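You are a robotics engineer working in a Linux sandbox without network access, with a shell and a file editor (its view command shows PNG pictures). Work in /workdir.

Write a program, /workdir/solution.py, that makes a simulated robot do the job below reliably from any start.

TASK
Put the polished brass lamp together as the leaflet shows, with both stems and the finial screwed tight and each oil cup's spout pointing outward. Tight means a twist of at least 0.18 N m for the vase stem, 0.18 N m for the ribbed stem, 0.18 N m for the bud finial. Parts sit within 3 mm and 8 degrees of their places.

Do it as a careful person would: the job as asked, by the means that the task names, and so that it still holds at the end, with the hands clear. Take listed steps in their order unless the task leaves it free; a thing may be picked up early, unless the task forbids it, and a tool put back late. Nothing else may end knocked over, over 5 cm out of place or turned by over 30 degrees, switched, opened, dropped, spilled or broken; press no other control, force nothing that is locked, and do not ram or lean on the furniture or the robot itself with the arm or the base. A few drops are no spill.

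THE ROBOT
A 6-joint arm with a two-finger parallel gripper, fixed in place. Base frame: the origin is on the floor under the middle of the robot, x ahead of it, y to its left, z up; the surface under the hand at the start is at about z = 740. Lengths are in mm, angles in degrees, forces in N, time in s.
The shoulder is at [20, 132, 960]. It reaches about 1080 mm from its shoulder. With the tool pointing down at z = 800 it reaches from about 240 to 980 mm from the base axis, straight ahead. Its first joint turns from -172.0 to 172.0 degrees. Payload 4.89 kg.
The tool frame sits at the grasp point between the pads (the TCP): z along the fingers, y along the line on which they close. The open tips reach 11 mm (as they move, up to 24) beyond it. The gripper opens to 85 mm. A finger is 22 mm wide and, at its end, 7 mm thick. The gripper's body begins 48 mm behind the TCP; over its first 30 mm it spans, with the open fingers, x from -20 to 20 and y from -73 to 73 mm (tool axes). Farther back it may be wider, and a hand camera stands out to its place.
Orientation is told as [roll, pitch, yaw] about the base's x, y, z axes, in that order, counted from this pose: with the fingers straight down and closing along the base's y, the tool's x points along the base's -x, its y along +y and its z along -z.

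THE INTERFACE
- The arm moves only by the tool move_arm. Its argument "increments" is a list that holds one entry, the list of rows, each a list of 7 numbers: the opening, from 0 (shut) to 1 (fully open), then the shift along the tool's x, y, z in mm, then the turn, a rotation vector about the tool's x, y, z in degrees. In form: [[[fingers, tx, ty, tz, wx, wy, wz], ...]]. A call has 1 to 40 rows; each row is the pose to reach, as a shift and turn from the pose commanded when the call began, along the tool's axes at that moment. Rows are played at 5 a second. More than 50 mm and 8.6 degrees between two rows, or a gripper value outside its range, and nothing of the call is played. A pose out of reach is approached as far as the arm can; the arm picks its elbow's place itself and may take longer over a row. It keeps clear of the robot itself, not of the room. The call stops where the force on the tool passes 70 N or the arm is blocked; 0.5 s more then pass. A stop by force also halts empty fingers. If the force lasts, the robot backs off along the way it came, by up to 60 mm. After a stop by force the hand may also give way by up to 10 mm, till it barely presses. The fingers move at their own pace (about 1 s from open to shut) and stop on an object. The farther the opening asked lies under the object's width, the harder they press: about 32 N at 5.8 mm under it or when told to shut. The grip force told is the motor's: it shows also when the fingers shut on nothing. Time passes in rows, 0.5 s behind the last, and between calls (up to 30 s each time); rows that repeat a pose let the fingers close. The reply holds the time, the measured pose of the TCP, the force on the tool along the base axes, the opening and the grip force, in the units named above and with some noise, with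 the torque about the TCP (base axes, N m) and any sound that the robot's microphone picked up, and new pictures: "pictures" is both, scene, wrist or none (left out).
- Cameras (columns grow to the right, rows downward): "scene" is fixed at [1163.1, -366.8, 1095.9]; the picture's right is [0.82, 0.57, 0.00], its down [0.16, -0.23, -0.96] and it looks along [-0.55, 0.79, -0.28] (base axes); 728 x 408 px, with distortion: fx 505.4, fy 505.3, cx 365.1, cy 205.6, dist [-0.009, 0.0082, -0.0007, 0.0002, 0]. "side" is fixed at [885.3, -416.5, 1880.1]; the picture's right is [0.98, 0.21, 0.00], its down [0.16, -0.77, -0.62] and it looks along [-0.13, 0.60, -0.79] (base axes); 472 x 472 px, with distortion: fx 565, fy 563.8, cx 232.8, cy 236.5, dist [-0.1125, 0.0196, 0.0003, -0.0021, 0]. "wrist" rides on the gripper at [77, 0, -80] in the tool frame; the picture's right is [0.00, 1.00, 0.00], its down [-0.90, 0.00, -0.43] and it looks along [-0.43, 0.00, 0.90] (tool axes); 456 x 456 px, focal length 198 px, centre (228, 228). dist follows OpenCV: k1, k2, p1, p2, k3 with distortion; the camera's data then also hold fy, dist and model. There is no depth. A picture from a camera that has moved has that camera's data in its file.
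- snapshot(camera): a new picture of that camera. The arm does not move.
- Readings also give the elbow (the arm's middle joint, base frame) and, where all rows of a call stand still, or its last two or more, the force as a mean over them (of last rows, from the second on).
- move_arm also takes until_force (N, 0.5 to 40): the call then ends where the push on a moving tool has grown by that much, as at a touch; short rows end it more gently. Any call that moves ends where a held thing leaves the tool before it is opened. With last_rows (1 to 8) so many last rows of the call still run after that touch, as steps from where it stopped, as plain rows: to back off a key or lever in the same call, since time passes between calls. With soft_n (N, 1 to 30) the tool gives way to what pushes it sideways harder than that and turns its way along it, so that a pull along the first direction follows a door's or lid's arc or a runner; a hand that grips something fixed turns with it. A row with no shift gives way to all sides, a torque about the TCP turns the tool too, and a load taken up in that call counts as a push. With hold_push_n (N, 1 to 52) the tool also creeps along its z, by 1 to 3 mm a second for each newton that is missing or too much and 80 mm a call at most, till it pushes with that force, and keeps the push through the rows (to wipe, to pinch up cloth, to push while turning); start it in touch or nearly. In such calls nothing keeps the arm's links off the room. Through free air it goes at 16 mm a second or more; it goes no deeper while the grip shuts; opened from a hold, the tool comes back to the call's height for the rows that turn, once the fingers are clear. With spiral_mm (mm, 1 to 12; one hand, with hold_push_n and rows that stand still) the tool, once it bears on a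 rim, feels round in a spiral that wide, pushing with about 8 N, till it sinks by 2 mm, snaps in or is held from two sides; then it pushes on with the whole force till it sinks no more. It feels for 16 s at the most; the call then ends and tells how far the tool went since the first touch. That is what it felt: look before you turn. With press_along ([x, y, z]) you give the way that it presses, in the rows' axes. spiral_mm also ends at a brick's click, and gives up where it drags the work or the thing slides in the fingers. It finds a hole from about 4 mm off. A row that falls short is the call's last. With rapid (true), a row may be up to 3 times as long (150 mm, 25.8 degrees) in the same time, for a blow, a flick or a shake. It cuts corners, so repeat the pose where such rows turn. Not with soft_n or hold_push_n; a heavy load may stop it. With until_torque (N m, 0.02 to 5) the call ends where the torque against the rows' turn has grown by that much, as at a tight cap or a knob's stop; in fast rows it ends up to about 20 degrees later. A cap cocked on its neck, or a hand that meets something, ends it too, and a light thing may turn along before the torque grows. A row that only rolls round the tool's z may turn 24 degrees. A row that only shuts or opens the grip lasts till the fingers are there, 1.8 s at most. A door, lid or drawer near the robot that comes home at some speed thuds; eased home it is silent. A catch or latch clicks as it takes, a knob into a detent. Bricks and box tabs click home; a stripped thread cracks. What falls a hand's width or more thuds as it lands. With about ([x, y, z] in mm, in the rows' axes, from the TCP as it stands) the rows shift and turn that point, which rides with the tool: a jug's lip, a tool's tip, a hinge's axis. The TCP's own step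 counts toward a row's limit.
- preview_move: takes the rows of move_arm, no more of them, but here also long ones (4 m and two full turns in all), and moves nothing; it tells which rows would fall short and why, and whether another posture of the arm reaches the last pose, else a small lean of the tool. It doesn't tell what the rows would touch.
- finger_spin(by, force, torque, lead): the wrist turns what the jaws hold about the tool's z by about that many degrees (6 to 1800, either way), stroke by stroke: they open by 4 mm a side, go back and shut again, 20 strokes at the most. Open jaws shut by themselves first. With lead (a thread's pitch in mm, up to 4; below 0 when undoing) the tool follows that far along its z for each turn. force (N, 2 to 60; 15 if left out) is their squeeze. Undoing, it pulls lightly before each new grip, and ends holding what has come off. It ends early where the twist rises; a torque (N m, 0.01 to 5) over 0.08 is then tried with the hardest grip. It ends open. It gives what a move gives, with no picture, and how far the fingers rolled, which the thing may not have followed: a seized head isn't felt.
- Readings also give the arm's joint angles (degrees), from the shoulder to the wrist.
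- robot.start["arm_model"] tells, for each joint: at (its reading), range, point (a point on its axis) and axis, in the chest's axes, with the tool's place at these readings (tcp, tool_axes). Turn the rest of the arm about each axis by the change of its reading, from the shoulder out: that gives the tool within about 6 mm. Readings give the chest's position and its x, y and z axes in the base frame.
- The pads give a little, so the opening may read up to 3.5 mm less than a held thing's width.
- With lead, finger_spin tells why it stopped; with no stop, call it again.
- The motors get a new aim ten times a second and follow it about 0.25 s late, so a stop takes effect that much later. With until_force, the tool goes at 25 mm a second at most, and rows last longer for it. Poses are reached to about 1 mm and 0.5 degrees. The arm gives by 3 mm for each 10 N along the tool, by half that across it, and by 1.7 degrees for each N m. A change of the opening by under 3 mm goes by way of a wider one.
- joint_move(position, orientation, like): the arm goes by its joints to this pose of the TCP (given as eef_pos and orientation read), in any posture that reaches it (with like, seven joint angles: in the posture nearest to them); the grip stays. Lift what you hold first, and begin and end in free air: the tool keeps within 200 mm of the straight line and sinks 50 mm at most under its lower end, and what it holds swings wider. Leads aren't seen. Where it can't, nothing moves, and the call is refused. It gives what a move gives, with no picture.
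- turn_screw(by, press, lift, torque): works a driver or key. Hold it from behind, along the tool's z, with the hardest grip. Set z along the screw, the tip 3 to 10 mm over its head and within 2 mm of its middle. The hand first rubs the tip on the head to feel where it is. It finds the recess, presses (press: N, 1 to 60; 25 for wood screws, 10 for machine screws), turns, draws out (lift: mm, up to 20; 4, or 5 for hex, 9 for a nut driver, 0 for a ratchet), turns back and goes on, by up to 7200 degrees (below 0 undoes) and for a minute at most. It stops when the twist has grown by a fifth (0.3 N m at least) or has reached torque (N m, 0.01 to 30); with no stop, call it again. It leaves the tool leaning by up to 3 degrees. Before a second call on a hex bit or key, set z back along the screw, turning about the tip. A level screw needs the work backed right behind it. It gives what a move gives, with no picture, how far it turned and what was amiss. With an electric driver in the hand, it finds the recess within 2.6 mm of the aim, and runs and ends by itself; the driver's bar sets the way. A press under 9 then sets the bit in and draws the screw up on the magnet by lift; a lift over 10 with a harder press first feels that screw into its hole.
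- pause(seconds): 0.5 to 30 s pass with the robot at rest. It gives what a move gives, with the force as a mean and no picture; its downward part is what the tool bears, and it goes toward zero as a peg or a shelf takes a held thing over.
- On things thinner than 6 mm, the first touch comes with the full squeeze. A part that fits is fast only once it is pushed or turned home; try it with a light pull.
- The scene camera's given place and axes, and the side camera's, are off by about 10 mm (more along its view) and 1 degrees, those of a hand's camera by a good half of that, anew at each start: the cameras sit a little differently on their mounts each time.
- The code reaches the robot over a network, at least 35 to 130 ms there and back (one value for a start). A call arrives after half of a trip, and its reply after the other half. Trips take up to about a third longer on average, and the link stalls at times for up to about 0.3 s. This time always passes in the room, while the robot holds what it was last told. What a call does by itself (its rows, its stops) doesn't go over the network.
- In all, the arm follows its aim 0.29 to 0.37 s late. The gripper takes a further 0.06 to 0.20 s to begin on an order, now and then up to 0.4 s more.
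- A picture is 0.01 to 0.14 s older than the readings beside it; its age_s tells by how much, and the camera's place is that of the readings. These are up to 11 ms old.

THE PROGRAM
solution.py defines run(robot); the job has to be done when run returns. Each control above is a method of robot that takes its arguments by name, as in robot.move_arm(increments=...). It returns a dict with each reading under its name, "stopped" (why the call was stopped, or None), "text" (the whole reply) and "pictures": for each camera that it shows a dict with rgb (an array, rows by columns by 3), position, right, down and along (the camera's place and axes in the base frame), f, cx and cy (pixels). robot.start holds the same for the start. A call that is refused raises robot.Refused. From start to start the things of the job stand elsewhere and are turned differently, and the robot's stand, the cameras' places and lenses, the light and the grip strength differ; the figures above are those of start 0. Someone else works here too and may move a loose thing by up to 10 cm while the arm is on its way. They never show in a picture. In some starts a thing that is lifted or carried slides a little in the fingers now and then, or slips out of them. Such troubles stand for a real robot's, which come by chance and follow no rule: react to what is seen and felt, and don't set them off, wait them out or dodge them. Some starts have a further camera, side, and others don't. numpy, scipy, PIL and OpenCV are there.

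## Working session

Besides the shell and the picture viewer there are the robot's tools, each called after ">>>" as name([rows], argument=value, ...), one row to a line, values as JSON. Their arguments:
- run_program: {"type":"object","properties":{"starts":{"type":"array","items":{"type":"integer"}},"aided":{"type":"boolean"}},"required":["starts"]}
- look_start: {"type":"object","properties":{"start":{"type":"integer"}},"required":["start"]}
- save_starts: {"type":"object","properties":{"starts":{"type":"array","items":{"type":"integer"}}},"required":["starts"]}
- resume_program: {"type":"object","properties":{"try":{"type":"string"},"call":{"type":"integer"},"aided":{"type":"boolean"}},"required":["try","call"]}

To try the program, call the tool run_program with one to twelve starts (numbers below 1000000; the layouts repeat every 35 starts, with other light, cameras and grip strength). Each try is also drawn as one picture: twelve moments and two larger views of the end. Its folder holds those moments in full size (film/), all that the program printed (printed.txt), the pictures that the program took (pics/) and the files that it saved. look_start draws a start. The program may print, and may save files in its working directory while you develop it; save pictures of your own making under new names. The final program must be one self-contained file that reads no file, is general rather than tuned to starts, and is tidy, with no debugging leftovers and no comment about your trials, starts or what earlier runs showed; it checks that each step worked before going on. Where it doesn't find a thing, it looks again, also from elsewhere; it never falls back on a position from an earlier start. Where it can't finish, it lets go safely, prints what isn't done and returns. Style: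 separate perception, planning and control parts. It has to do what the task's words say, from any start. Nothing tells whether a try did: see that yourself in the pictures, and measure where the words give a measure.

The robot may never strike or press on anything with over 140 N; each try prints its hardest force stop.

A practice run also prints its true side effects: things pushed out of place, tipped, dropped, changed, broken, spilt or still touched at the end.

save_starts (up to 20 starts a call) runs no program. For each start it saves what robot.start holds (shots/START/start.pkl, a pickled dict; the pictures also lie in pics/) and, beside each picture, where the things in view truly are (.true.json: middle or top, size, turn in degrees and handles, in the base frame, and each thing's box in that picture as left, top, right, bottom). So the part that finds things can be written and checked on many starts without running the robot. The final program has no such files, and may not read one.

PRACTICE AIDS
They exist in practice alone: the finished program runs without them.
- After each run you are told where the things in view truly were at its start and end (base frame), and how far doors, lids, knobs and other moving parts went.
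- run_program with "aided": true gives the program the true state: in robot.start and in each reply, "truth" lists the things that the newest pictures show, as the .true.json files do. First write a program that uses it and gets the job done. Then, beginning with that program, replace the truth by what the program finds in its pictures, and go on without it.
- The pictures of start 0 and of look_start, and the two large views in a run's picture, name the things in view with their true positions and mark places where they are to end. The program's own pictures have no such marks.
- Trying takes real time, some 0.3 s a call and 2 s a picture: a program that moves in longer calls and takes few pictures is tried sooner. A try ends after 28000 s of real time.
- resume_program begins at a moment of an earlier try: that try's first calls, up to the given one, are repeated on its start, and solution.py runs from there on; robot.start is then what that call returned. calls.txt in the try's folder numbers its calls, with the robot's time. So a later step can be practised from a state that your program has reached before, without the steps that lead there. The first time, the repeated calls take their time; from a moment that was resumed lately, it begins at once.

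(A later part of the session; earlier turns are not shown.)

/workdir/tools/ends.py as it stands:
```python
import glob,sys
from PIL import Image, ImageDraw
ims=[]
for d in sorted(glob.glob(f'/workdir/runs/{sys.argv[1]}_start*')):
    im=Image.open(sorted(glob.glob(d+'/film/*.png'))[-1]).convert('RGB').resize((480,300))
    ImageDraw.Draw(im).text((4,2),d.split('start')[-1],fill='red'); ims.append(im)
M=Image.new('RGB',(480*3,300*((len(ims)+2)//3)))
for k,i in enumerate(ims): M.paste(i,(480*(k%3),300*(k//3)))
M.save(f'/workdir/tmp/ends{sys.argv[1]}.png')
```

View /workdir/tmp/ends053.png

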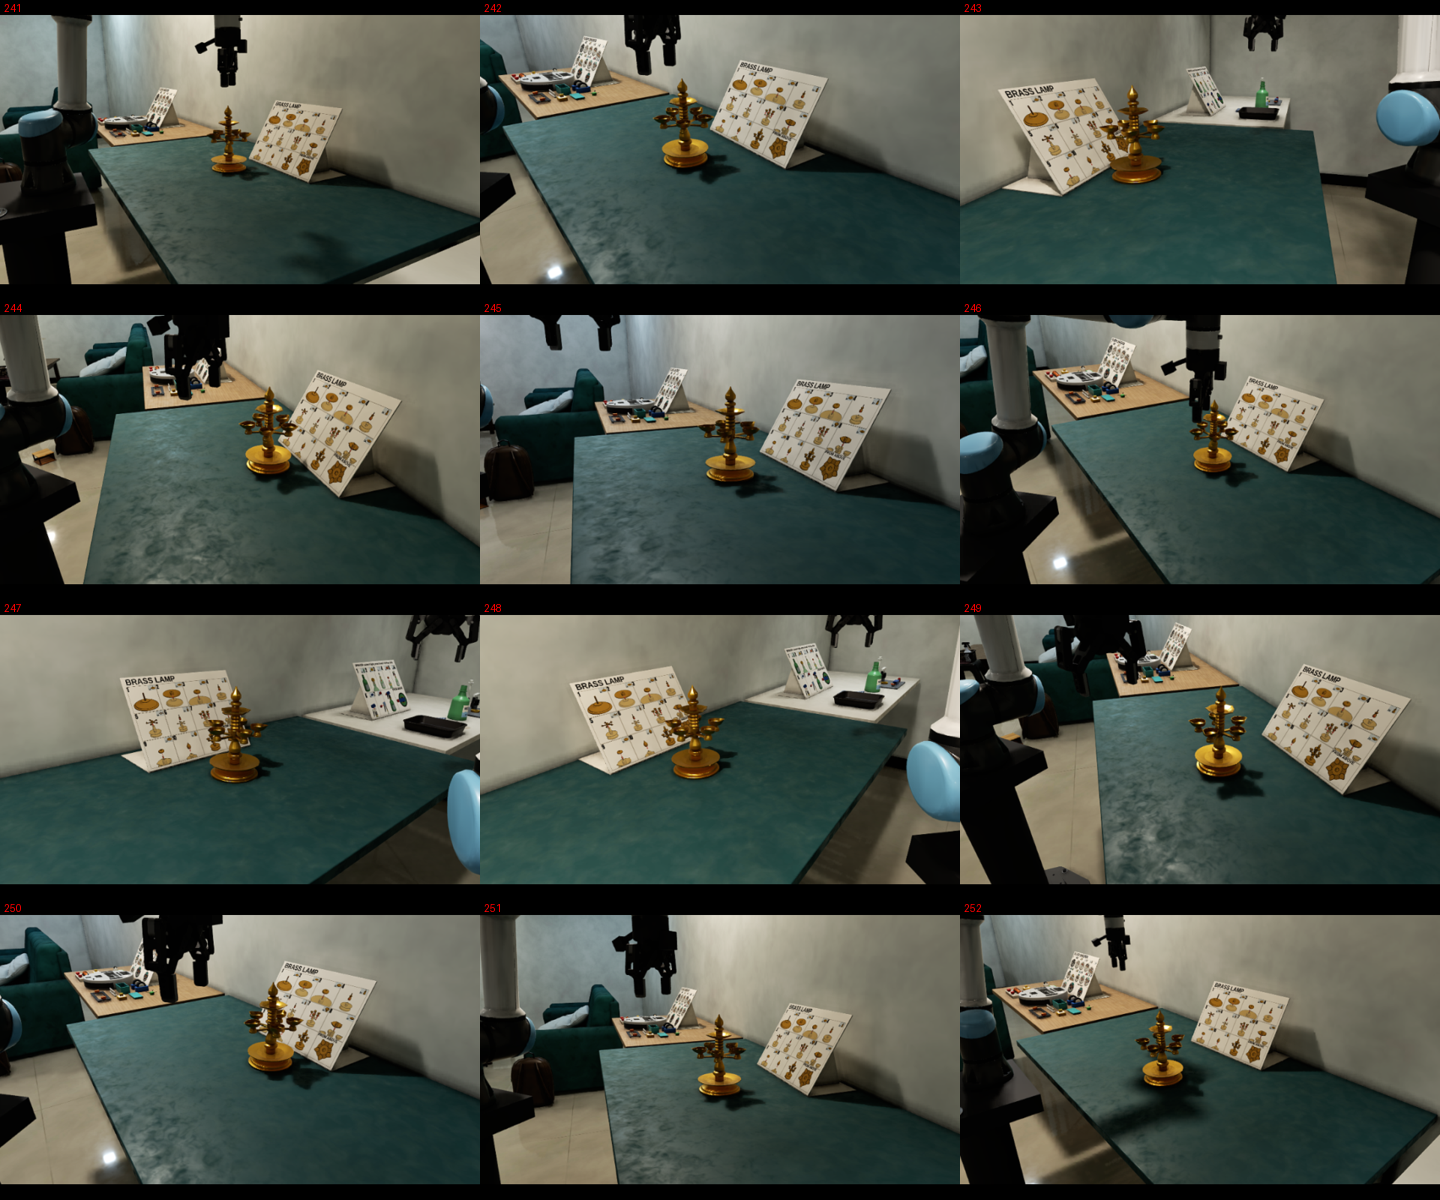

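>>> run_program(starts=[253,254,255,256,257,258,259,260,261,262,263,264])

```text
start 253: the program ran to its end; ended at 1127 s after 361 calls; force stops 0; side effects: none; picture: runs/054_start253/film.png
truly, at the start (base frame, mm): lamp foot middle [635.0, 455.0, 779.0], turned 4.0 degrees; drip plate middle [322.0, 496.0, 751.0], turned 120.0 degrees; large bead middle [250.0, 626.0, 747.0], turned -168.0 degrees; five-armed ring middle [490.0, 655.0, 751.0], turned -30.0 degrees; oil cup middle [448.0, 402.0, 754.0], turned -109.0 degrees; oil cup middle [520.0, 257.0, 754.0], turned 138.0 degrees; oil cup middle [934.0, 333.0, 754.0], turned 42.0 degrees; oil cup middle [911.0, 106.0, 754.0], turned -150.0 degrees; oil cup middle [881.0, 239.0, 754.0], turned -35.0 degrees; lipped bowl middle [750.0, 46.0, 752.0], turned 138.0 degrees; small bead middle [598.0, 272.0, 746.0], turned -154.0 degrees; vase stem middle [249.0, 733.0, 781.0], turned 47.0 degrees; ribbed stem middle [413.0, 872.0, 785.0], turned 175.0 degrees; bud finial middle [663.0, 166.0, 761.0], turned 48.0 degrees
truly, at the end (base frame, mm): lamp foot middle [635.0, 455.0, 779.0], turned 3.0 degrees; drip plate middle [636.0, 456.0, 783.0], turned 100.0 degrees; large bead middle [636.0, 455.0, 801.0], turned 162.0 degrees; five-armed ring middle [629.0, 452.0, 870.0], turned -62.0 degrees; oil cup middle [572.0, 422.0, 879.0], turned -62.0 degrees; oil cup middle [665.0, 518.0, 879.0], turned 154.0 degrees; oil cup middle [705.0, 446.0, 879.0], turned 82.0 degrees; oil cup middle [584.0, 504.0, 879.0], turned -134.0 degrees; oil cup middle [648.0, 386.0, 879.0], turned 10.0 degrees; lipped bowl middle [636.0, 455.0, 938.0], turned 156.0 degrees; small bead middle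 [635.0, 455.0, 956.0], turned -147.0 degrees; vase stem middle [635.0, 455.0, 850.0], turned -17.0 degrees; ribbed stem middle [635.0, 455.0, 926.0], turned 124.0 degrees; bud finial middle [635.0, 455.0, 983.0], turned 35.0 degrees
The vase stem is screwed down to 0.50 N m.
The ribbed stem is screwed down to 0.50 N m.
The bud finial is screwed down to 0.50 N m.
The lamp is together.

start 254: the program ran to its end; ended at 1228 s after 394 calls; force stops 0; side effects: none; picture: runs/054_start254/film.png
truly, at the start (base frame, mm): lamp foot middle [778.0, 463.0, 779.0], turned -46.0 degrees; drip plate middle [408.0, 439.0, 751.0], turned 146.0 degrees; large bead middle [297.0, 568.0, 747.0], turned -8.0 degrees; five-armed ring middle [608.0, 599.0, 751.0], turned -152.0 degrees; oil cup middle [698.0, 365.0, 754.0], turned -37.0 degrees; oil cup middle [787.0, 256.0, 754.0], turned -46.0 degrees; oil cup middle [1054.0, 289.0, 754.0], turned -38.0 degrees; oil cup middle [885.0, 141.0, 754.0], turned -48.0 degrees; oil cup middle [894.0, 235.0, 754.0], turned 34.0 degrees; lipped bowl middle [578.0, 285.0, 752.0], turned -2.0 degrees; small bead middle [946.0, 354.0, 746.0], turned -49.0 degrees; vase stem middle [384.0, 749.0, 781.0], turned -166.0 degrees; ribbed stem middle [455.0, 652.0, 785.0], turned -86.0 degrees; bud finial middle [827.0, 333.0, 761.0], turned 72.0 degrees
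truly, at the end (base frame, mm): lamp foot middle [761.0, 453.0, 779.0], turned -44.0 degrees; drip plate middle [760.0, 454.0, 783.0], turned 137.0 degrees; large bead middle [760.0, 454.0, 801.0], turned -42.0 degrees; five-armed ring middle [756.0, 459.0, 870.0], turned -139.0 degrees; oil cup middle [695.0, 427.0, 879.0], turned -68.0 degrees; oil cup middle [765.0, 384.0, 879.0], turned 4.0 degrees; oil cup middle [714.0, 507.0, 879.0], turned -139.0 degrees; oil cup middle [828.0, 438.0, 879.0], turned 77.0 degrees; oil cup middle [797.0, 515.0, 879.0], turned 149.0 degrees; lipped bowl middle [761.0, 453.0, 938.0], turned 10.0 degrees; small bead middle [761.0, 454.0, 956.0], turned -39.0 degrees; vase stem middle [761.0, 453.0, 850.0], turned 144.0 degrees; ribbed stem middle [761.0, 453.0, 926.0], turned -137.0 degrees; bud finial middle [761.0, 453.0, 983.0], turned 35.0 degrees
The vase stem is screwed down to 0.50 N m.
The ribbed stem is screwed down to 0.50 N m.
The bud finial is screwed down to 0.40 N m.
The lamp is together.

start 255: the program ran to its end; ended at 1264 s after 415 calls; force stops 0; side effects: none; picture: runs/054_start255/film.png
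truly, at the start (base frame, mm): lamp foot middle [350.0, 468.0, 779.0], turned -142.0 degrees; drip plate middle [504.0, 363.0, 751.0], turned -43.0 degrees; large bead middle [290.0, 784.0, 747.0], turned 0.0 degrees; five-armed ring middle [577.0, 551.0, 751.0], turned -49.0 degrees; oil cup middle [799.0, 609.0, 754.0], turned -148.0 degrees; oil cup middle [1042.0, 244.0, 754.0], turned 179.0 degrees; oil cup middle [842.0, 395.0, 754.0], turned -89.0 degrees; oil cup middle [799.0, 205.0, 754.0], turned 29.0 degrees; oil cup middle [726.0, 327.0, 754.0], turned 111.0 degrees; lipped bowl middle [572.0, 214.0, 752.0], turned 47.0 degrees; small bead middle [814.0, 315.0, 746.0], turned 67.0 degrees; vase stem middle [431.0, 614.0, 781.0], turned -93.0 degrees; ribbed stem middle [407.0, 704.0, 785.0], turned 179.0 degrees; bud finial middle [880.0, 457.0, 761.0], turned 154.0 degrees
truly, at the end (base frame, mm): lamp foot middle [350.0, 468.0, 779.0], turned -142.0 degrees; drip plate middle [350.0, 467.0, 783.0], turned -24.0 degrees; large bead middle [350.0, 467.0, 801.0], turned -21.0 degrees; five-armed ring middle [345.0, 463.0, 870.0], turned -46.0 degrees; oil cup middle [288.0, 501.0, 879.0], turned -119.0 degrees; oil cup middle [363.0, 536.0, 879.0], turned 168.0 degrees; oil cup middle [299.0, 418.0, 879.0], turned -47.0 degrees; oil cup middle [420.0, 477.0, 879.0], turned 97.0 degrees; oil cup middle [381.0, 403.0, 879.0], turned 25.0 degrees; lipped bowl middle [349.0, 467.0, 938.0], turned 101.0 degrees; small bead middle [349.0, 467.0, 956.0], turned 97.0 degrees; vase stem middle [350.0, 468.0, 850.0], turned -119.0 degrees; ribbed stem middle [350.0, 468.0, 926.0], turned 143.0 degrees; bud finial middle [350.0, 468.0, 983.0], turned 143.0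 degrees
The vase stem is screwed down to 0.50 N m.
The ribbed stem is screwed down to 0.50 N m.
Looking again: the oil cup is not where it was
The bud finial is screwed down to 0.50 N m.
The lamp is together.

start 256: the program ran to its end; ended at 1436 s after 382 calls; force stops 0; side effects: none; picture: runs/054_start256/film.png
truly, at the start (base frame, mm): lamp foot middle [469.0, 282.0, 779.0], turned 106.0 degrees; drip plate middle [410.0, 541.0, 751.0], turned 55.0 degrees; large bead middle [356.0, 859.0, 747.0], turned 44.0 degrees; five-armed ring middle [546.0, 656.0, 751.0], turned -45.0 degrees; oil cup middle [623.0, 376.0, 754.0], turned 166.0 degrees; oil cup middle [549.0, 429.0, 754.0], turned -43.0 degrees; oil cup middle [929.0, 279.0, 754.0], turned -7.0 degrees; oil cup middle [735.0, 256.0, 754.0], turned -83.0 degrees; oil cup middle [585.0, 170.0, 754.0], turned -172.0 degrees; lipped bowl middle [830.0, 66.0, 752.0], turned -21.0 degrees; small bead middle [725.0, 35.0, 746.0], turned -130.0 degrees; vase stem middle [322.0, 356.0, 781.0], turned -49.0 degrees; ribbed stem middle [286.0, 642.0, 785.0], turned 74.0 degrees; bud finial middle [670.0, 453.0, 761.0], turned 53.0 degrees
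truly, at the end (base frame, mm): lamp foot middle [469.0, 282.0, 779.0], turned 104.0 degrees; drip plate middle [470.0, 282.0, 783.0], turned 24.0 degrees; large bead middle [470.0, 282.0, 801.0], turned 3.0 degrees; five-armed ring middle [463.0, 280.0, 870.0], turned -78.0 degrees; oil cup middle [533.0, 254.0, 879.0], turned 66.0 degrees; oil cup middle [400.0, 267.0, 879.0], turned -77.0 degrees; oil cup middle [462.0, 212.0, 879.0], turned -5.0 degrees; oil cup middle [433.0, 343.0, 879.0], turned -149.0 degrees; oil cup middle [515.0, 335.0, 879.0], turned 138.0 degrees; lipped bowl middle [468.0, 282.0, 938.0], turned -9.0 degrees; small bead middle [469.0, 282.0, 956.0], turned -112.0 degrees; vase stem middle [469.0, 282.0, 850.0], turned -93.0 degrees; ribbed stem middle [469.0, 282.0, 926.0], turned 5.0 degrees; bud finial middle [469.0, 282.0, 983.0], turned -2.0 degrees
The vase stem is screwed down to 0.50 N m.
The ribbed stem is screwed down to 0.48 N m.
The bud finial is screwed down to 0.37 N m.
The lamp is together.

start 257: the program ran to its end; ended at 1194 s after 388 calls; force stops 0; side effects: none; picture: runs/054_start257/film.png
truly, at the start (base frame, mm): lamp foot middle [745.0, 466.0, 779.0], turned 132.0 degrees; drip plate middle [388.0, 443.0, 751.0], turned 113.0 degrees; large bead middle [283.0, 769.0, 747.0], turned 95.0 degrees; five-armed ring middle [598.0, 621.0, 751.0], turned -107.0 degrees; oil cup middle [509.0, 367.0, 754.0], turned 138.0 degrees; oil cup middle [862.0, 122.0, 754.0], turned -8.0 degrees; oil cup middle [785.0, 301.0, 754.0], turned 50.0 degrees; oil cup middle [907.0, 198.0, 754.0], turned -15.0 degrees; oil cup middle [708.0, 328.0, 754.0], turned -130.0 degrees; lipped bowl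 middle [929.0, 367.0, 752.0], turned 177.0 degrees; small bead middle [701.0, 16.0, 746.0], turned 147.0 degrees; vase stem middle [397.0, 789.0, 781.0], turned 54.0 degrees; ribbed stem middle [448.0, 660.0, 785.0], turned 99.0 degrees; bud finial middle [616.0, 242.0, 761.0], turned -53.0 degrees
truly, at the end (base frame, mm): lamp foot middle [745.0, 466.0, 779.0], turned 133.0 degrees; drip plate middle [745.0, 466.0, 783.0], turned 103.0 degrees; large bead middle [744.0, 466.0, 801.0], turned 56.0 degrees; five-armed ring middle [741.0, 471.0, 870.0], turned -135.0 degrees; oil cup middle [777.0, 530.0, 879.0], turned 153.0 degrees; oil cup middle [814.0, 455.0, 879.0], turned 81.0 degrees; oil cup middle [696.0, 516.0, 879.0], turned -135.0 degrees; oil cup middle [756.0, 397.0, 879.0], turned 9.0 degrees; oil cup middle [683.0, 435.0, 879.0], turned -63.0 degrees; lipped bowl middle [745.0, 466.0, 938.0], turned 156.0 degrees; small bead middle [744.0, 466.0, 956.0], turned -174.0 degrees; vase stem middle [745.0, 466.0, 850.0], turned 0.0 degrees; ribbed stem middle [745.0, 466.0, 926.0], turned 51.0 degrees; bud finial middle [745.0, 466.0, 983.0], turned -82.0 degrees
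The vase stem is screwed down to 0.50 N m.
The ribbed stem is screwed down to 0.50 N m.
The bud finial is screwed down to 0.50 N m.
The lamp is together.

start 258: the program ran to its end; ended at 1388 s after 500 calls; force stops 0; side effects: none; picture: runs/054_start258/film.png
truly, at the start (base frame, mm): lamp foot middle [642.0, 507.0, 779.0], turned -66.0 degrees; drip plate middle [363.0, 546.0, 751.0], turned -37.0 degrees; large bead middle [423.0, 844.0, 747.0], turned 142.0 degrees; five-armed ring middle [492.0, 672.0, 751.0], turned -51.0 degrees; oil cup middle [482.0, 466.0, 754.0], turned 137.0 degrees; oil cup middle [778.0, 305.0, 754.0], turned -105.0 degrees; oil cup middle [924.0, 316.0, 754.0], turned 108.0 degrees; oil cup middle [804.0, 384.0, 754.0], turned -129.0 degrees; oil cup middle [1009.0, 223.0, 754.0], turned 68.0 degrees; lipped bowl middle [611.0, 272.0, 752.0], turned 165.0 degrees; small bead middle [840.0, 206.0, 746.0], turned 159.0 degrees; vase stem middle [227.0, 775.0, 781.0], turned 140.0 degrees; ribbed stem middle [235.0, 661.0, 785.0], turned -18.0 degrees; bud finial middle [849.0, 481.0, 761.0], turned -18.0 degrees
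truly, at the end (base frame, mm): lamp foot middle [642.0, 508.0, 779.0], turned -67.0 degrees; drip plate middle [643.0, 508.0, 783.0], turned -58.0 degrees; large bead middle [643.0, 508.0, 801.0], turned 113.0 degrees; five-armed ring middle [636.0, 504.0, 870.0], turned -60.0 degrees; oil cup middle [656.0, 438.0, 879.0], turned 13.0 degrees; oil cup middle [581.0, 471.0, 879.0], turned -60.0 degrees; oil cup middle [711.0, 500.0, 879.0], turned 84.0 degrees; oil cup middle [589.0, 555.0, 879.0], turned -132.0 degrees; oil cup middle [670.0, 571.0, 879.0], turned 155.0 degrees; lipped bowl middle [642.0, 508.0, 938.0], turned 160.0 degrees; small bead middle [641.0, 507.0, 956.0], turned -172.0 degrees; vase stem middle [642.0, 508.0, 850.0], turned 76.0 degrees; ribbed stem middle [642.0, 508.0, 926.0], turned -74.0 degrees; bud finial middle [642.0, 508.0, 983.0], turned -34.0 degrees
The vase stem is screwed down to 0.50 N m.
The ribbed stem is screwed down to 0.50 N m.
Looking again: the part has slipped in the fingers, or out of them
Looking again: the part has slipped in the fingers, or out of them
The bud finial is screwed down to 0.50 N m.
The lamp is together.

start 259: the program ran to its end; ended at 1080 s after 355 calls; force stops 0; side effects: none; picture: runs/054_start259/film.png
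truly, at the start (base frame, mm): lamp foot middle [429.0, 310.0, 779.0], turned 90.0 degrees; drip plate middle [311.0, 488.0, 751.0], turned 121.0 degrees; large bead middle [217.0, 586.0, 747.0], turned 123.0 degrees; five-armed ring middle [492.0, 662.0, 751.0], turned -54.0 degrees; oil cup middle [573.0, 405.0, 754.0], turned -150.0 degrees; oil cup middle [698.0, 318.0, 754.0], turned 121.0 degrees; oil cup middle [664.0, 239.0, 754.0], turned 66.0 degrees; oil cup middle [881.0, 315.0, 754.0], turned 47.0 degrees; oil cup middle [829.0, 180.0, 754.0], turned 144.0 degrees; lipped bowl middle [714.0, 440.0, 752.0], turned 126.0 degrees; small bead middle [811.0, 350.0, 746.0], turned -54.0 degrees; vase stem middle [274.0, 766.0, 781.0], turned 120.0 degrees; ribbed stem middle [241.0, 830.0, 785.0], turned -93.0 degrees; bud finial middle [731.0, 146.0, 761.0], turned -148.0 degrees
truly, at the end (base frame, mm): lamp foot middle [429.0, 310.0, 779.0], turned 90.0 degrees; drip plate middle [430.0, 311.0, 783.0], turned 102.0 degrees; large bead middle [429.0, 311.0, 801.0], turned 83.0 degrees; five-armed ring middle [423.0, 308.0, 870.0], turned -69.0 degrees; oil cup middle [385.0, 365.0, 879.0], turned -141.0 degrees; oil cup middle [364.0, 285.0, 879.0], turned -69.0 degrees; oil cup middle [433.0, 240.0, 879.0], turned 2.0 degrees; oil cup middle [497.0, 292.0, 879.0], turned 75.0 degrees; oil cup middle [468.0, 369.0, 879.0], turned 147.0 degrees; lipped bowl middle [430.0, 310.0, 938.0], turned 151.0 degrees; small bead middle [428.0, 310.0, 956.0], turned -43.0 degrees; vase stem middle [429.0, 310.0, 850.0], turned 53.0 degrees; ribbed stem middle [429.0, 310.0, 926.0], turned -161.0 degrees; bud finial middle [429.0, 310.0, 983.0], turned -162.0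 degrees
The vase stem is screwed down to 0.50 N m.
The ribbed stem is screwed down to 0.50 N m.
The bud finial is screwed down to 0.50 N m.
The lamp is together.

start 260: the program ran to its end; ended at 1203 s after 399 calls; force stops 0; side effects: none; picture: runs/054_start260/film.png
truly, at the start (base frame, mm): lamp foot middle [733.0, 408.0, 779.0], turned 137.0 degrees; drip plate middle [358.0, 438.0, 751.0], turned 65.0 degrees; large bead middle [297.0, 594.0, 747.0], turned -87.0 degrees; five-armed ring middle [457.0, 750.0, 751.0], turned -114.0 degrees; oil cup middle [556.0, 292.0, 754.0], turned 22.0 degrees; oil cup middle [641.0, 265.0, 754.0], turned 113.0 degrees; oil cup middle [841.0, 205.0, 754.0], turned -56.0 degrees; oil cup middle [560.0, 422.0, 754.0], turned 166.0 degrees; oil cup middle [555.0, 150.0, 754.0], turned 27.0 degrees; lipped bowl middle [971.0, 237.0, 752.0], turned -61.0 degrees; small bead middle [651.0, 126.0, 746.0], turned 68.0 degrees; vase stem middle [358.0, 641.0, 781.0], turned 61.0 degrees; ribbed stem middle [196.0, 488.0, 785.0], turned -25.0 degrees; bud finial middle [734.0, 48.0, 761.0], turned 77.0 degrees
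truly, at the end (base frame, mm): lamp foot middle [733.0, 407.0, 779.0], turned 135.0 degrees; drip plate middle [734.0, 407.0, 783.0], turned 43.0 degrees; large bead middle [733.0, 407.0, 801.0], turned -116.0 degrees; five-armed ring middle [729.0, 412.0, 870.0], turned -149.0 degrees; oil cup middle [726.0, 337.0, 879.0], turned -6.0 degrees; oil cup middle [779.0, 459.0, 879.0], turned 136.0 degrees; oil cup middle [663.0, 391.0, 879.0], turned -78.0 degrees; oil cup middle [697.0, 467.0, 879.0], turned -150.0 degrees; oil cup middle [797.0, 379.0, 879.0], turned 66.0 degrees; lipped bowl middle [733.0, 408.0, 938.0], turned -74.0 degrees; small bead middle [732.0, 407.0, 956.0], turned 92.0 degrees; vase stem middle [733.0, 407.0, 850.0], turned 10.0 degrees; ribbed stem middle [733.0, 407.0, 926.0], turned -96.0 degrees; bud finial middle [733.0, 407.0, 983.0], turned 81.0 degrees
The vase stem is screwed down to 0.43 N m.
The ribbed stem is screwed down to 0.46 N m.
Looking again: the place of the oil cup is out of reach
The bud finial is screwed down to 0.41 N m.
The lamp is together.

start 261: the program ran to its end; ended at 1284 s after 449 calls; force stops 0; side effects: none; picture: runs/054_start261/film.png
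truly, at the start (base frame, mm): lamp foot middle [524.0, 574.0, 779.0], turned 2.0 degrees; drip plate middle [246.0, 551.0, 751.0], turned 151.0 degrees; large bead middle [75.0, 670.0, 747.0], turned 8.0 degrees; five-armed ring middle [361.0, 771.0, 751.0], turned 47.0 degrees; oil cup middle [466.0, 280.0, 754.0], turned 173.0 degrees; oil cup middle [574.0, 365.0, 754.0], turned 173.0 degrees; oil cup middle [595.0, 258.0, 754.0], turned 105.0 degrees; oil cup middle [470.0, 168.0, 754.0], turned 62.0 degrees; oil cup middle [747.0, 449.0, 754.0], turned -177.0 degrees; lipped bowl middle [361.0, 429.0, 752.0], turned 93.0 degrees; small bead middle [727.0, 240.0, 746.0], turned 104.0 degrees; vase stem middle [90.0, 757.0, 781.0], turned 37.0 degrees; ribbed stem middle [273.0, 865.0, 785.0], turned 154.0 degrees; bud finial middle [879.0, 255.0, 761.0], turned 34.0 degrees
truly, at the end (base frame, mm): lamp foot middle [524.0, 574.0, 779.0], turned 1.0 degrees; drip plate middle [524.0, 575.0, 783.0], turned 134.0 degrees; large bead middle [525.0, 574.0, 801.0], turned -34.0 degrees; five-armed ring middle [527.0, 569.0, 870.0], turned 21.0 degrees; oil cup middle [543.0, 643.0, 879.0], turned 165.0 degrees; oil cup middle [469.0, 530.0, 879.0], turned -51.0 degrees; oil cup middle [549.0, 508.0, 879.0], turned 20.0 degrees; oil cup middle [595.0, 578.0, 879.0], turned 93.0 degrees; oil cup middle [465.0, 613.0, 879.0], turned -123.0 degrees; lipped bowl middle [525.0, 575.0, 938.0], turned 97.0 degrees; small bead middle [524.0, 574.0, 956.0], turned 134.0 degrees; vase stem middle [524.0, 574.0, 850.0], turned -24.0 degrees; ribbed stem middle [524.0, 574.0, 926.0], turned 100.0 degrees; bud finial middle [524.0, 574.0, 983.0], turned 38.0 degrees
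Looking again: the part has slipped in the fingers, or out of them
Looking again: stopped in row 3: the held thing left the tool; the commanded pose is now the measured one
The vase stem is screwed down to 0.50 N m.
The ribbed stem is screwed down to 0.50 N m.
Looking again: the part has slipped in the fingers, or out of them
The bud finial is screwed down to 0.46 N m.
The lamp is together.

start 262: the program ran to its end; ended at 1386 s after 429 calls; force stops 0; side effects: none; picture: runs/054_start262/film.png
truly, at the start (base frame, mm): lamp foot middle [378.0, 432.0, 779.0], turned -163.0 degrees; drip plate middle [231.0, 609.0, 751.0], turned 146.0 degrees; large bead middle [82.0, 674.0, 747.0], turned 100.0 degrees; five-armed ring middle [426.0, 807.0, 751.0], turned -38.0 degrees; oil cup middle [575.0, 611.0, 754.0], turned -171.0 degrees; oil cup middle [819.0, 423.0, 754.0], turned -148.0 degrees; oil cup middle [634.0, 294.0, 754.0], turned 98.0 degrees; oil cup middle [462.0, 643.0, 754.0], turned 178.0 degrees; oil cup middle [639.0, 414.0, 754.0], turned -79.0 degrees; lipped bowl middle [879.0, 538.0, 752.0], turned -72.0 degrees; small bead middle [909.0, 394.0, 746.0], turned -167.0 degrees; vase stem middle [344.0, 940.0, 781.0], turned 121.0 degrees; ribbed stem middle [75.0, 770.0, 785.0], turned 96.0 degrees; bud finial middle [621.0, 679.0, 761.0], turned -137.0 degrees
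truly, at the end (base frame, mm): lamp foot middle [378.0, 431.0, 779.0], turned -165.0 degrees; drip plate middle [378.0, 431.0, 783.0], turned 124.0 degrees; large bead middle [378.0, 432.0, 801.0], turned 65.0 degrees; five-armed ring middle [372.0, 429.0, 870.0], turned -59.0 degrees; oil cup middle [405.0, 498.0, 879.0], turned 157.0 degrees; oil cup middle [324.0, 478.0, 879.0], turned -131.0 degrees; oil cup middle [448.0, 426.0, 879.0], turned 86.0 degrees; oil cup middle [393.0, 364.0, 879.0], turned 14.0 degrees; oil cup middle [318.0, 395.0, 879.0], turned -59.0 degrees; lipped bowl middle [377.0, 431.0, 938.0], turned -56.0 degrees; small bead middle [377.0, 431.0, 956.0], turned -143.0 degrees; vase stem middle [378.0, 431.0, 850.0], turned 72.0 degrees; ribbed stem middle [378.0, 431.0, 926.0], turned 35.0 degrees; bud finial middle [378.0, 431.0, 983.0], turned -165.0 degrees
Looking again: something has been moved near the small bead
The vase stem is screwed down to 0.44 N m.
The ribbed stem is screwed down to 0.45 N m.
The bud finial is screwed down to 0.35 N m.
The lamp is together.

start 263: the program ran to its end; ended at 1089 s after 347 calls; force stops 0; side effects: none; picture: runs/054_start263/film.png
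truly, at the start (base frame, mm): lamp foot middle [734.0, -83.0, 779.0], turned -99.0 degrees; drip plate middle [497.0, 71.0, 751.0], turned 57.0 degrees; large bead middle [720.0, 138.0, 747.0], turned 7.0 degrees; five-armed ring middle [893.0, 258.0, 751.0], turned 120.0 degrees; oil cup middle [551.0, -219.0, 754.0], turned 109.0 degrees; oil cup middle [734.0, -412.0, 754.0], turned 36.0 degrees; oil cup middle [735.0, -309.0, 754.0], turned 13.0 degrees; oil cup middle [741.0, -221.0, 754.0], turned -160.0 degrees; oil cup middle [594.0, -129.0, 754.0], turned -23.0 degrees; lipped bowl middle [754.0, -530.0, 752.0], turned 74.0 degrees; small bead middle [851.0, -271.0, 746.0], turned 126.0 degrees; vase stem middle [437.0, 223.0, 781.0], turned 126.0 degrees; ribbed stem middle [687.0, 272.0, 785.0], turned 37.0 degrees; bud finial middle [892.0, -361.0, 761.0], turned -135.0 degrees
truly, at the end (base frame, mm): lamp foot middle [735.0, -84.0, 779.0], turned -99.0 degrees; drip plate middle [735.0, -84.0, 783.0], turned 48.0 degrees; large bead middle [735.0, -84.0, 801.0], turned -14.0 degrees; five-armed ring middle [741.0, -81.0, 870.0], turned 106.0 degrees; oil cup middle [803.0, -63.0, 879.0], turned 106.0 degrees; oil cup middle [736.0, -12.0, 879.0], turned 178.0 degrees; oil cup middle [775.0, -141.0, 879.0], turned 34.0 degrees; oil cup middle [668.0, -60.0, 879.0], turned -109.0 degrees; oil cup middle [691.0, -139.0, 879.0], turned -38.0 degrees; lipped bowl middle [735.0, -84.0, 938.0], turned 105.0 degrees; small bead middle [735.0, -84.0, 956.0], turned 130.0 degrees; vase stem middle [735.0, -84.0, 850.0], turned 67.0 degrees; ribbed stem middle [735.0, -84.0, 926.0], turned -19.0 degrees; bud finial middle [735.0, -84.0, 983.0], turned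 -163.0 degrees
The vase stem is screwed down to 0.50 N m.
The ribbed stem is screwed down to 0.50 N m.
The bud finial is screwed down to 0.50 N m.
The lamp is together.

start 264: the program ran to its end; ended at 1180 s after 408 calls; force stops 0; side effects: none; picture: runs/054_start264/film.png
truly, at the start (base frame, mm): lamp foot middle [412.0, 249.0, 779.0], turned -108.0 degrees; drip plate middle [236.0, 479.0, 751.0], turned 117.0 degrees; large bead middle [334.0, 702.0, 747.0], turned -48.0 degrees; five-armed ring middle [503.0, 714.0, 751.0], turned -48.0 degrees; oil cup middle [790.0, 21.0, 754.0], turned 8.0 degrees; oil cup middle [740.0, 395.0, 754.0], turned 70.0 degrees; oil cup middle [823.0, 106.0, 754.0], turned 55.0 degrees; oil cup middle [641.0, 349.0, 754.0], turned -28.0 degrees; oil cup middle [830.0, 338.0, 754.0], turned -144.0 degrees; lipped bowl middle [984.0, 114.0, 752.0], turned 12.0 degrees; small bead middle [703.0, 257.0, 746.0], turned -121.0 degrees; vase stem middle [404.0, 651.0, 781.0], turned 147.0 degrees; ribbed stem middle [419.0, 537.0, 785.0], turned 76.0 degrees; bud finial middle [675.0, 447.0, 761.0], turned -75.0 degrees
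truly, at the end (base frame, mm): lamp foot middle [421.0, 256.0, 779.0], turned -111.0 degrees; drip plate middle [421.0, 256.0, 783.0], turned 78.0 degrees; large bead middle [422.0, 256.0, 801.0], turned -92.0 degrees; five-armed ring middle [415.0, 254.0, 870.0], turned -73.0 degrees; oil cup middle [488.0, 233.0, 879.0], turned 71.0 degrees; oil cup middle [354.0, 235.0, 879.0], turned -73.0 degrees; oil cup middle [464.0, 312.0, 879.0], turned 143.0 degrees; oil cup middle [420.0, 186.0, 879.0], turned -1.0 degrees; oil cup middle [380.0, 314.0, 879.0], turned -145.0 degrees; lipped bowl middle [421.0, 256.0, 938.0], turned 3.0 degrees; small bead middle [420.0, 257.0, 956.0], turned -112.0 degrees; vase stem middle [421.0, 256.0, 850.0], turned 90.0 degrees; ribbed stem middle [421.0, 256.0, 926.0], turned 21.0 degrees; bud finial middle [421.0, 256.0, 983.0], turned -117.0 degrees
The vase stem is screwed down to 0.50 N m.
The ribbed stem is screwed down to 0.50 N m.
Looking again: the oil cup is not under the hand
Looking again: the oil cup is not under the hand
The bud finial is screwed down to 0.50 N m.
The lamp is together.
```

```bash
cd /workdir && cmp solution.py tmp/solution_052.py && echo same; wc solution.py; python tools/ends.py 054; cat tools/endcheck.py | head -60
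```

```text
same
 2075 11448 96095 solution.py
"""endcheck.py FILE: each line = start, then x y z yaw for foot, plate, large bead, ring, 5 cups, bowl, small bead, vase, ribbed, finial"""
import sys, numpy as np
Z=[779,783,801,870]+[879]*5+[938,956,850,926,983]
w=lambda a,p=360:(a+p/2)%p-p/2
for line in open(sys.argv[1]):
    v=[float(x) for x in line.replace(',',' ').split()]
    if not v: continue
    s,a=int(v[0]),np.array(v[1:]).reshape(14,4)
    ax=a[0,:2]; d=a[:,:2]-ax; r=np.hypot(*d.T)
    cups=a[4:9]; b=np.degrees(np.arctan2(d[4:9,1],d[4:9,0]))
    print(s,'dz max',np.abs(a[:,2]-Z).max(),'| off axis max %.1f'%r[[1,2,9,10,11,12,13]].max(),'| ring %.1f'%r[3],
      '| cup r %.1f..%.1f'%(r[4:9].min(),r[4:9].max()),'| spout vs outward %.1f'%np.abs(w(cups[:,3]-90-b)).max(),
      '| vs arm %.0f'%np.abs(w(cups[:,3]-a[3,3],72)).max(),'| bowl-ring %.0f'%w(a[9,3]-a[3,3],72))
```

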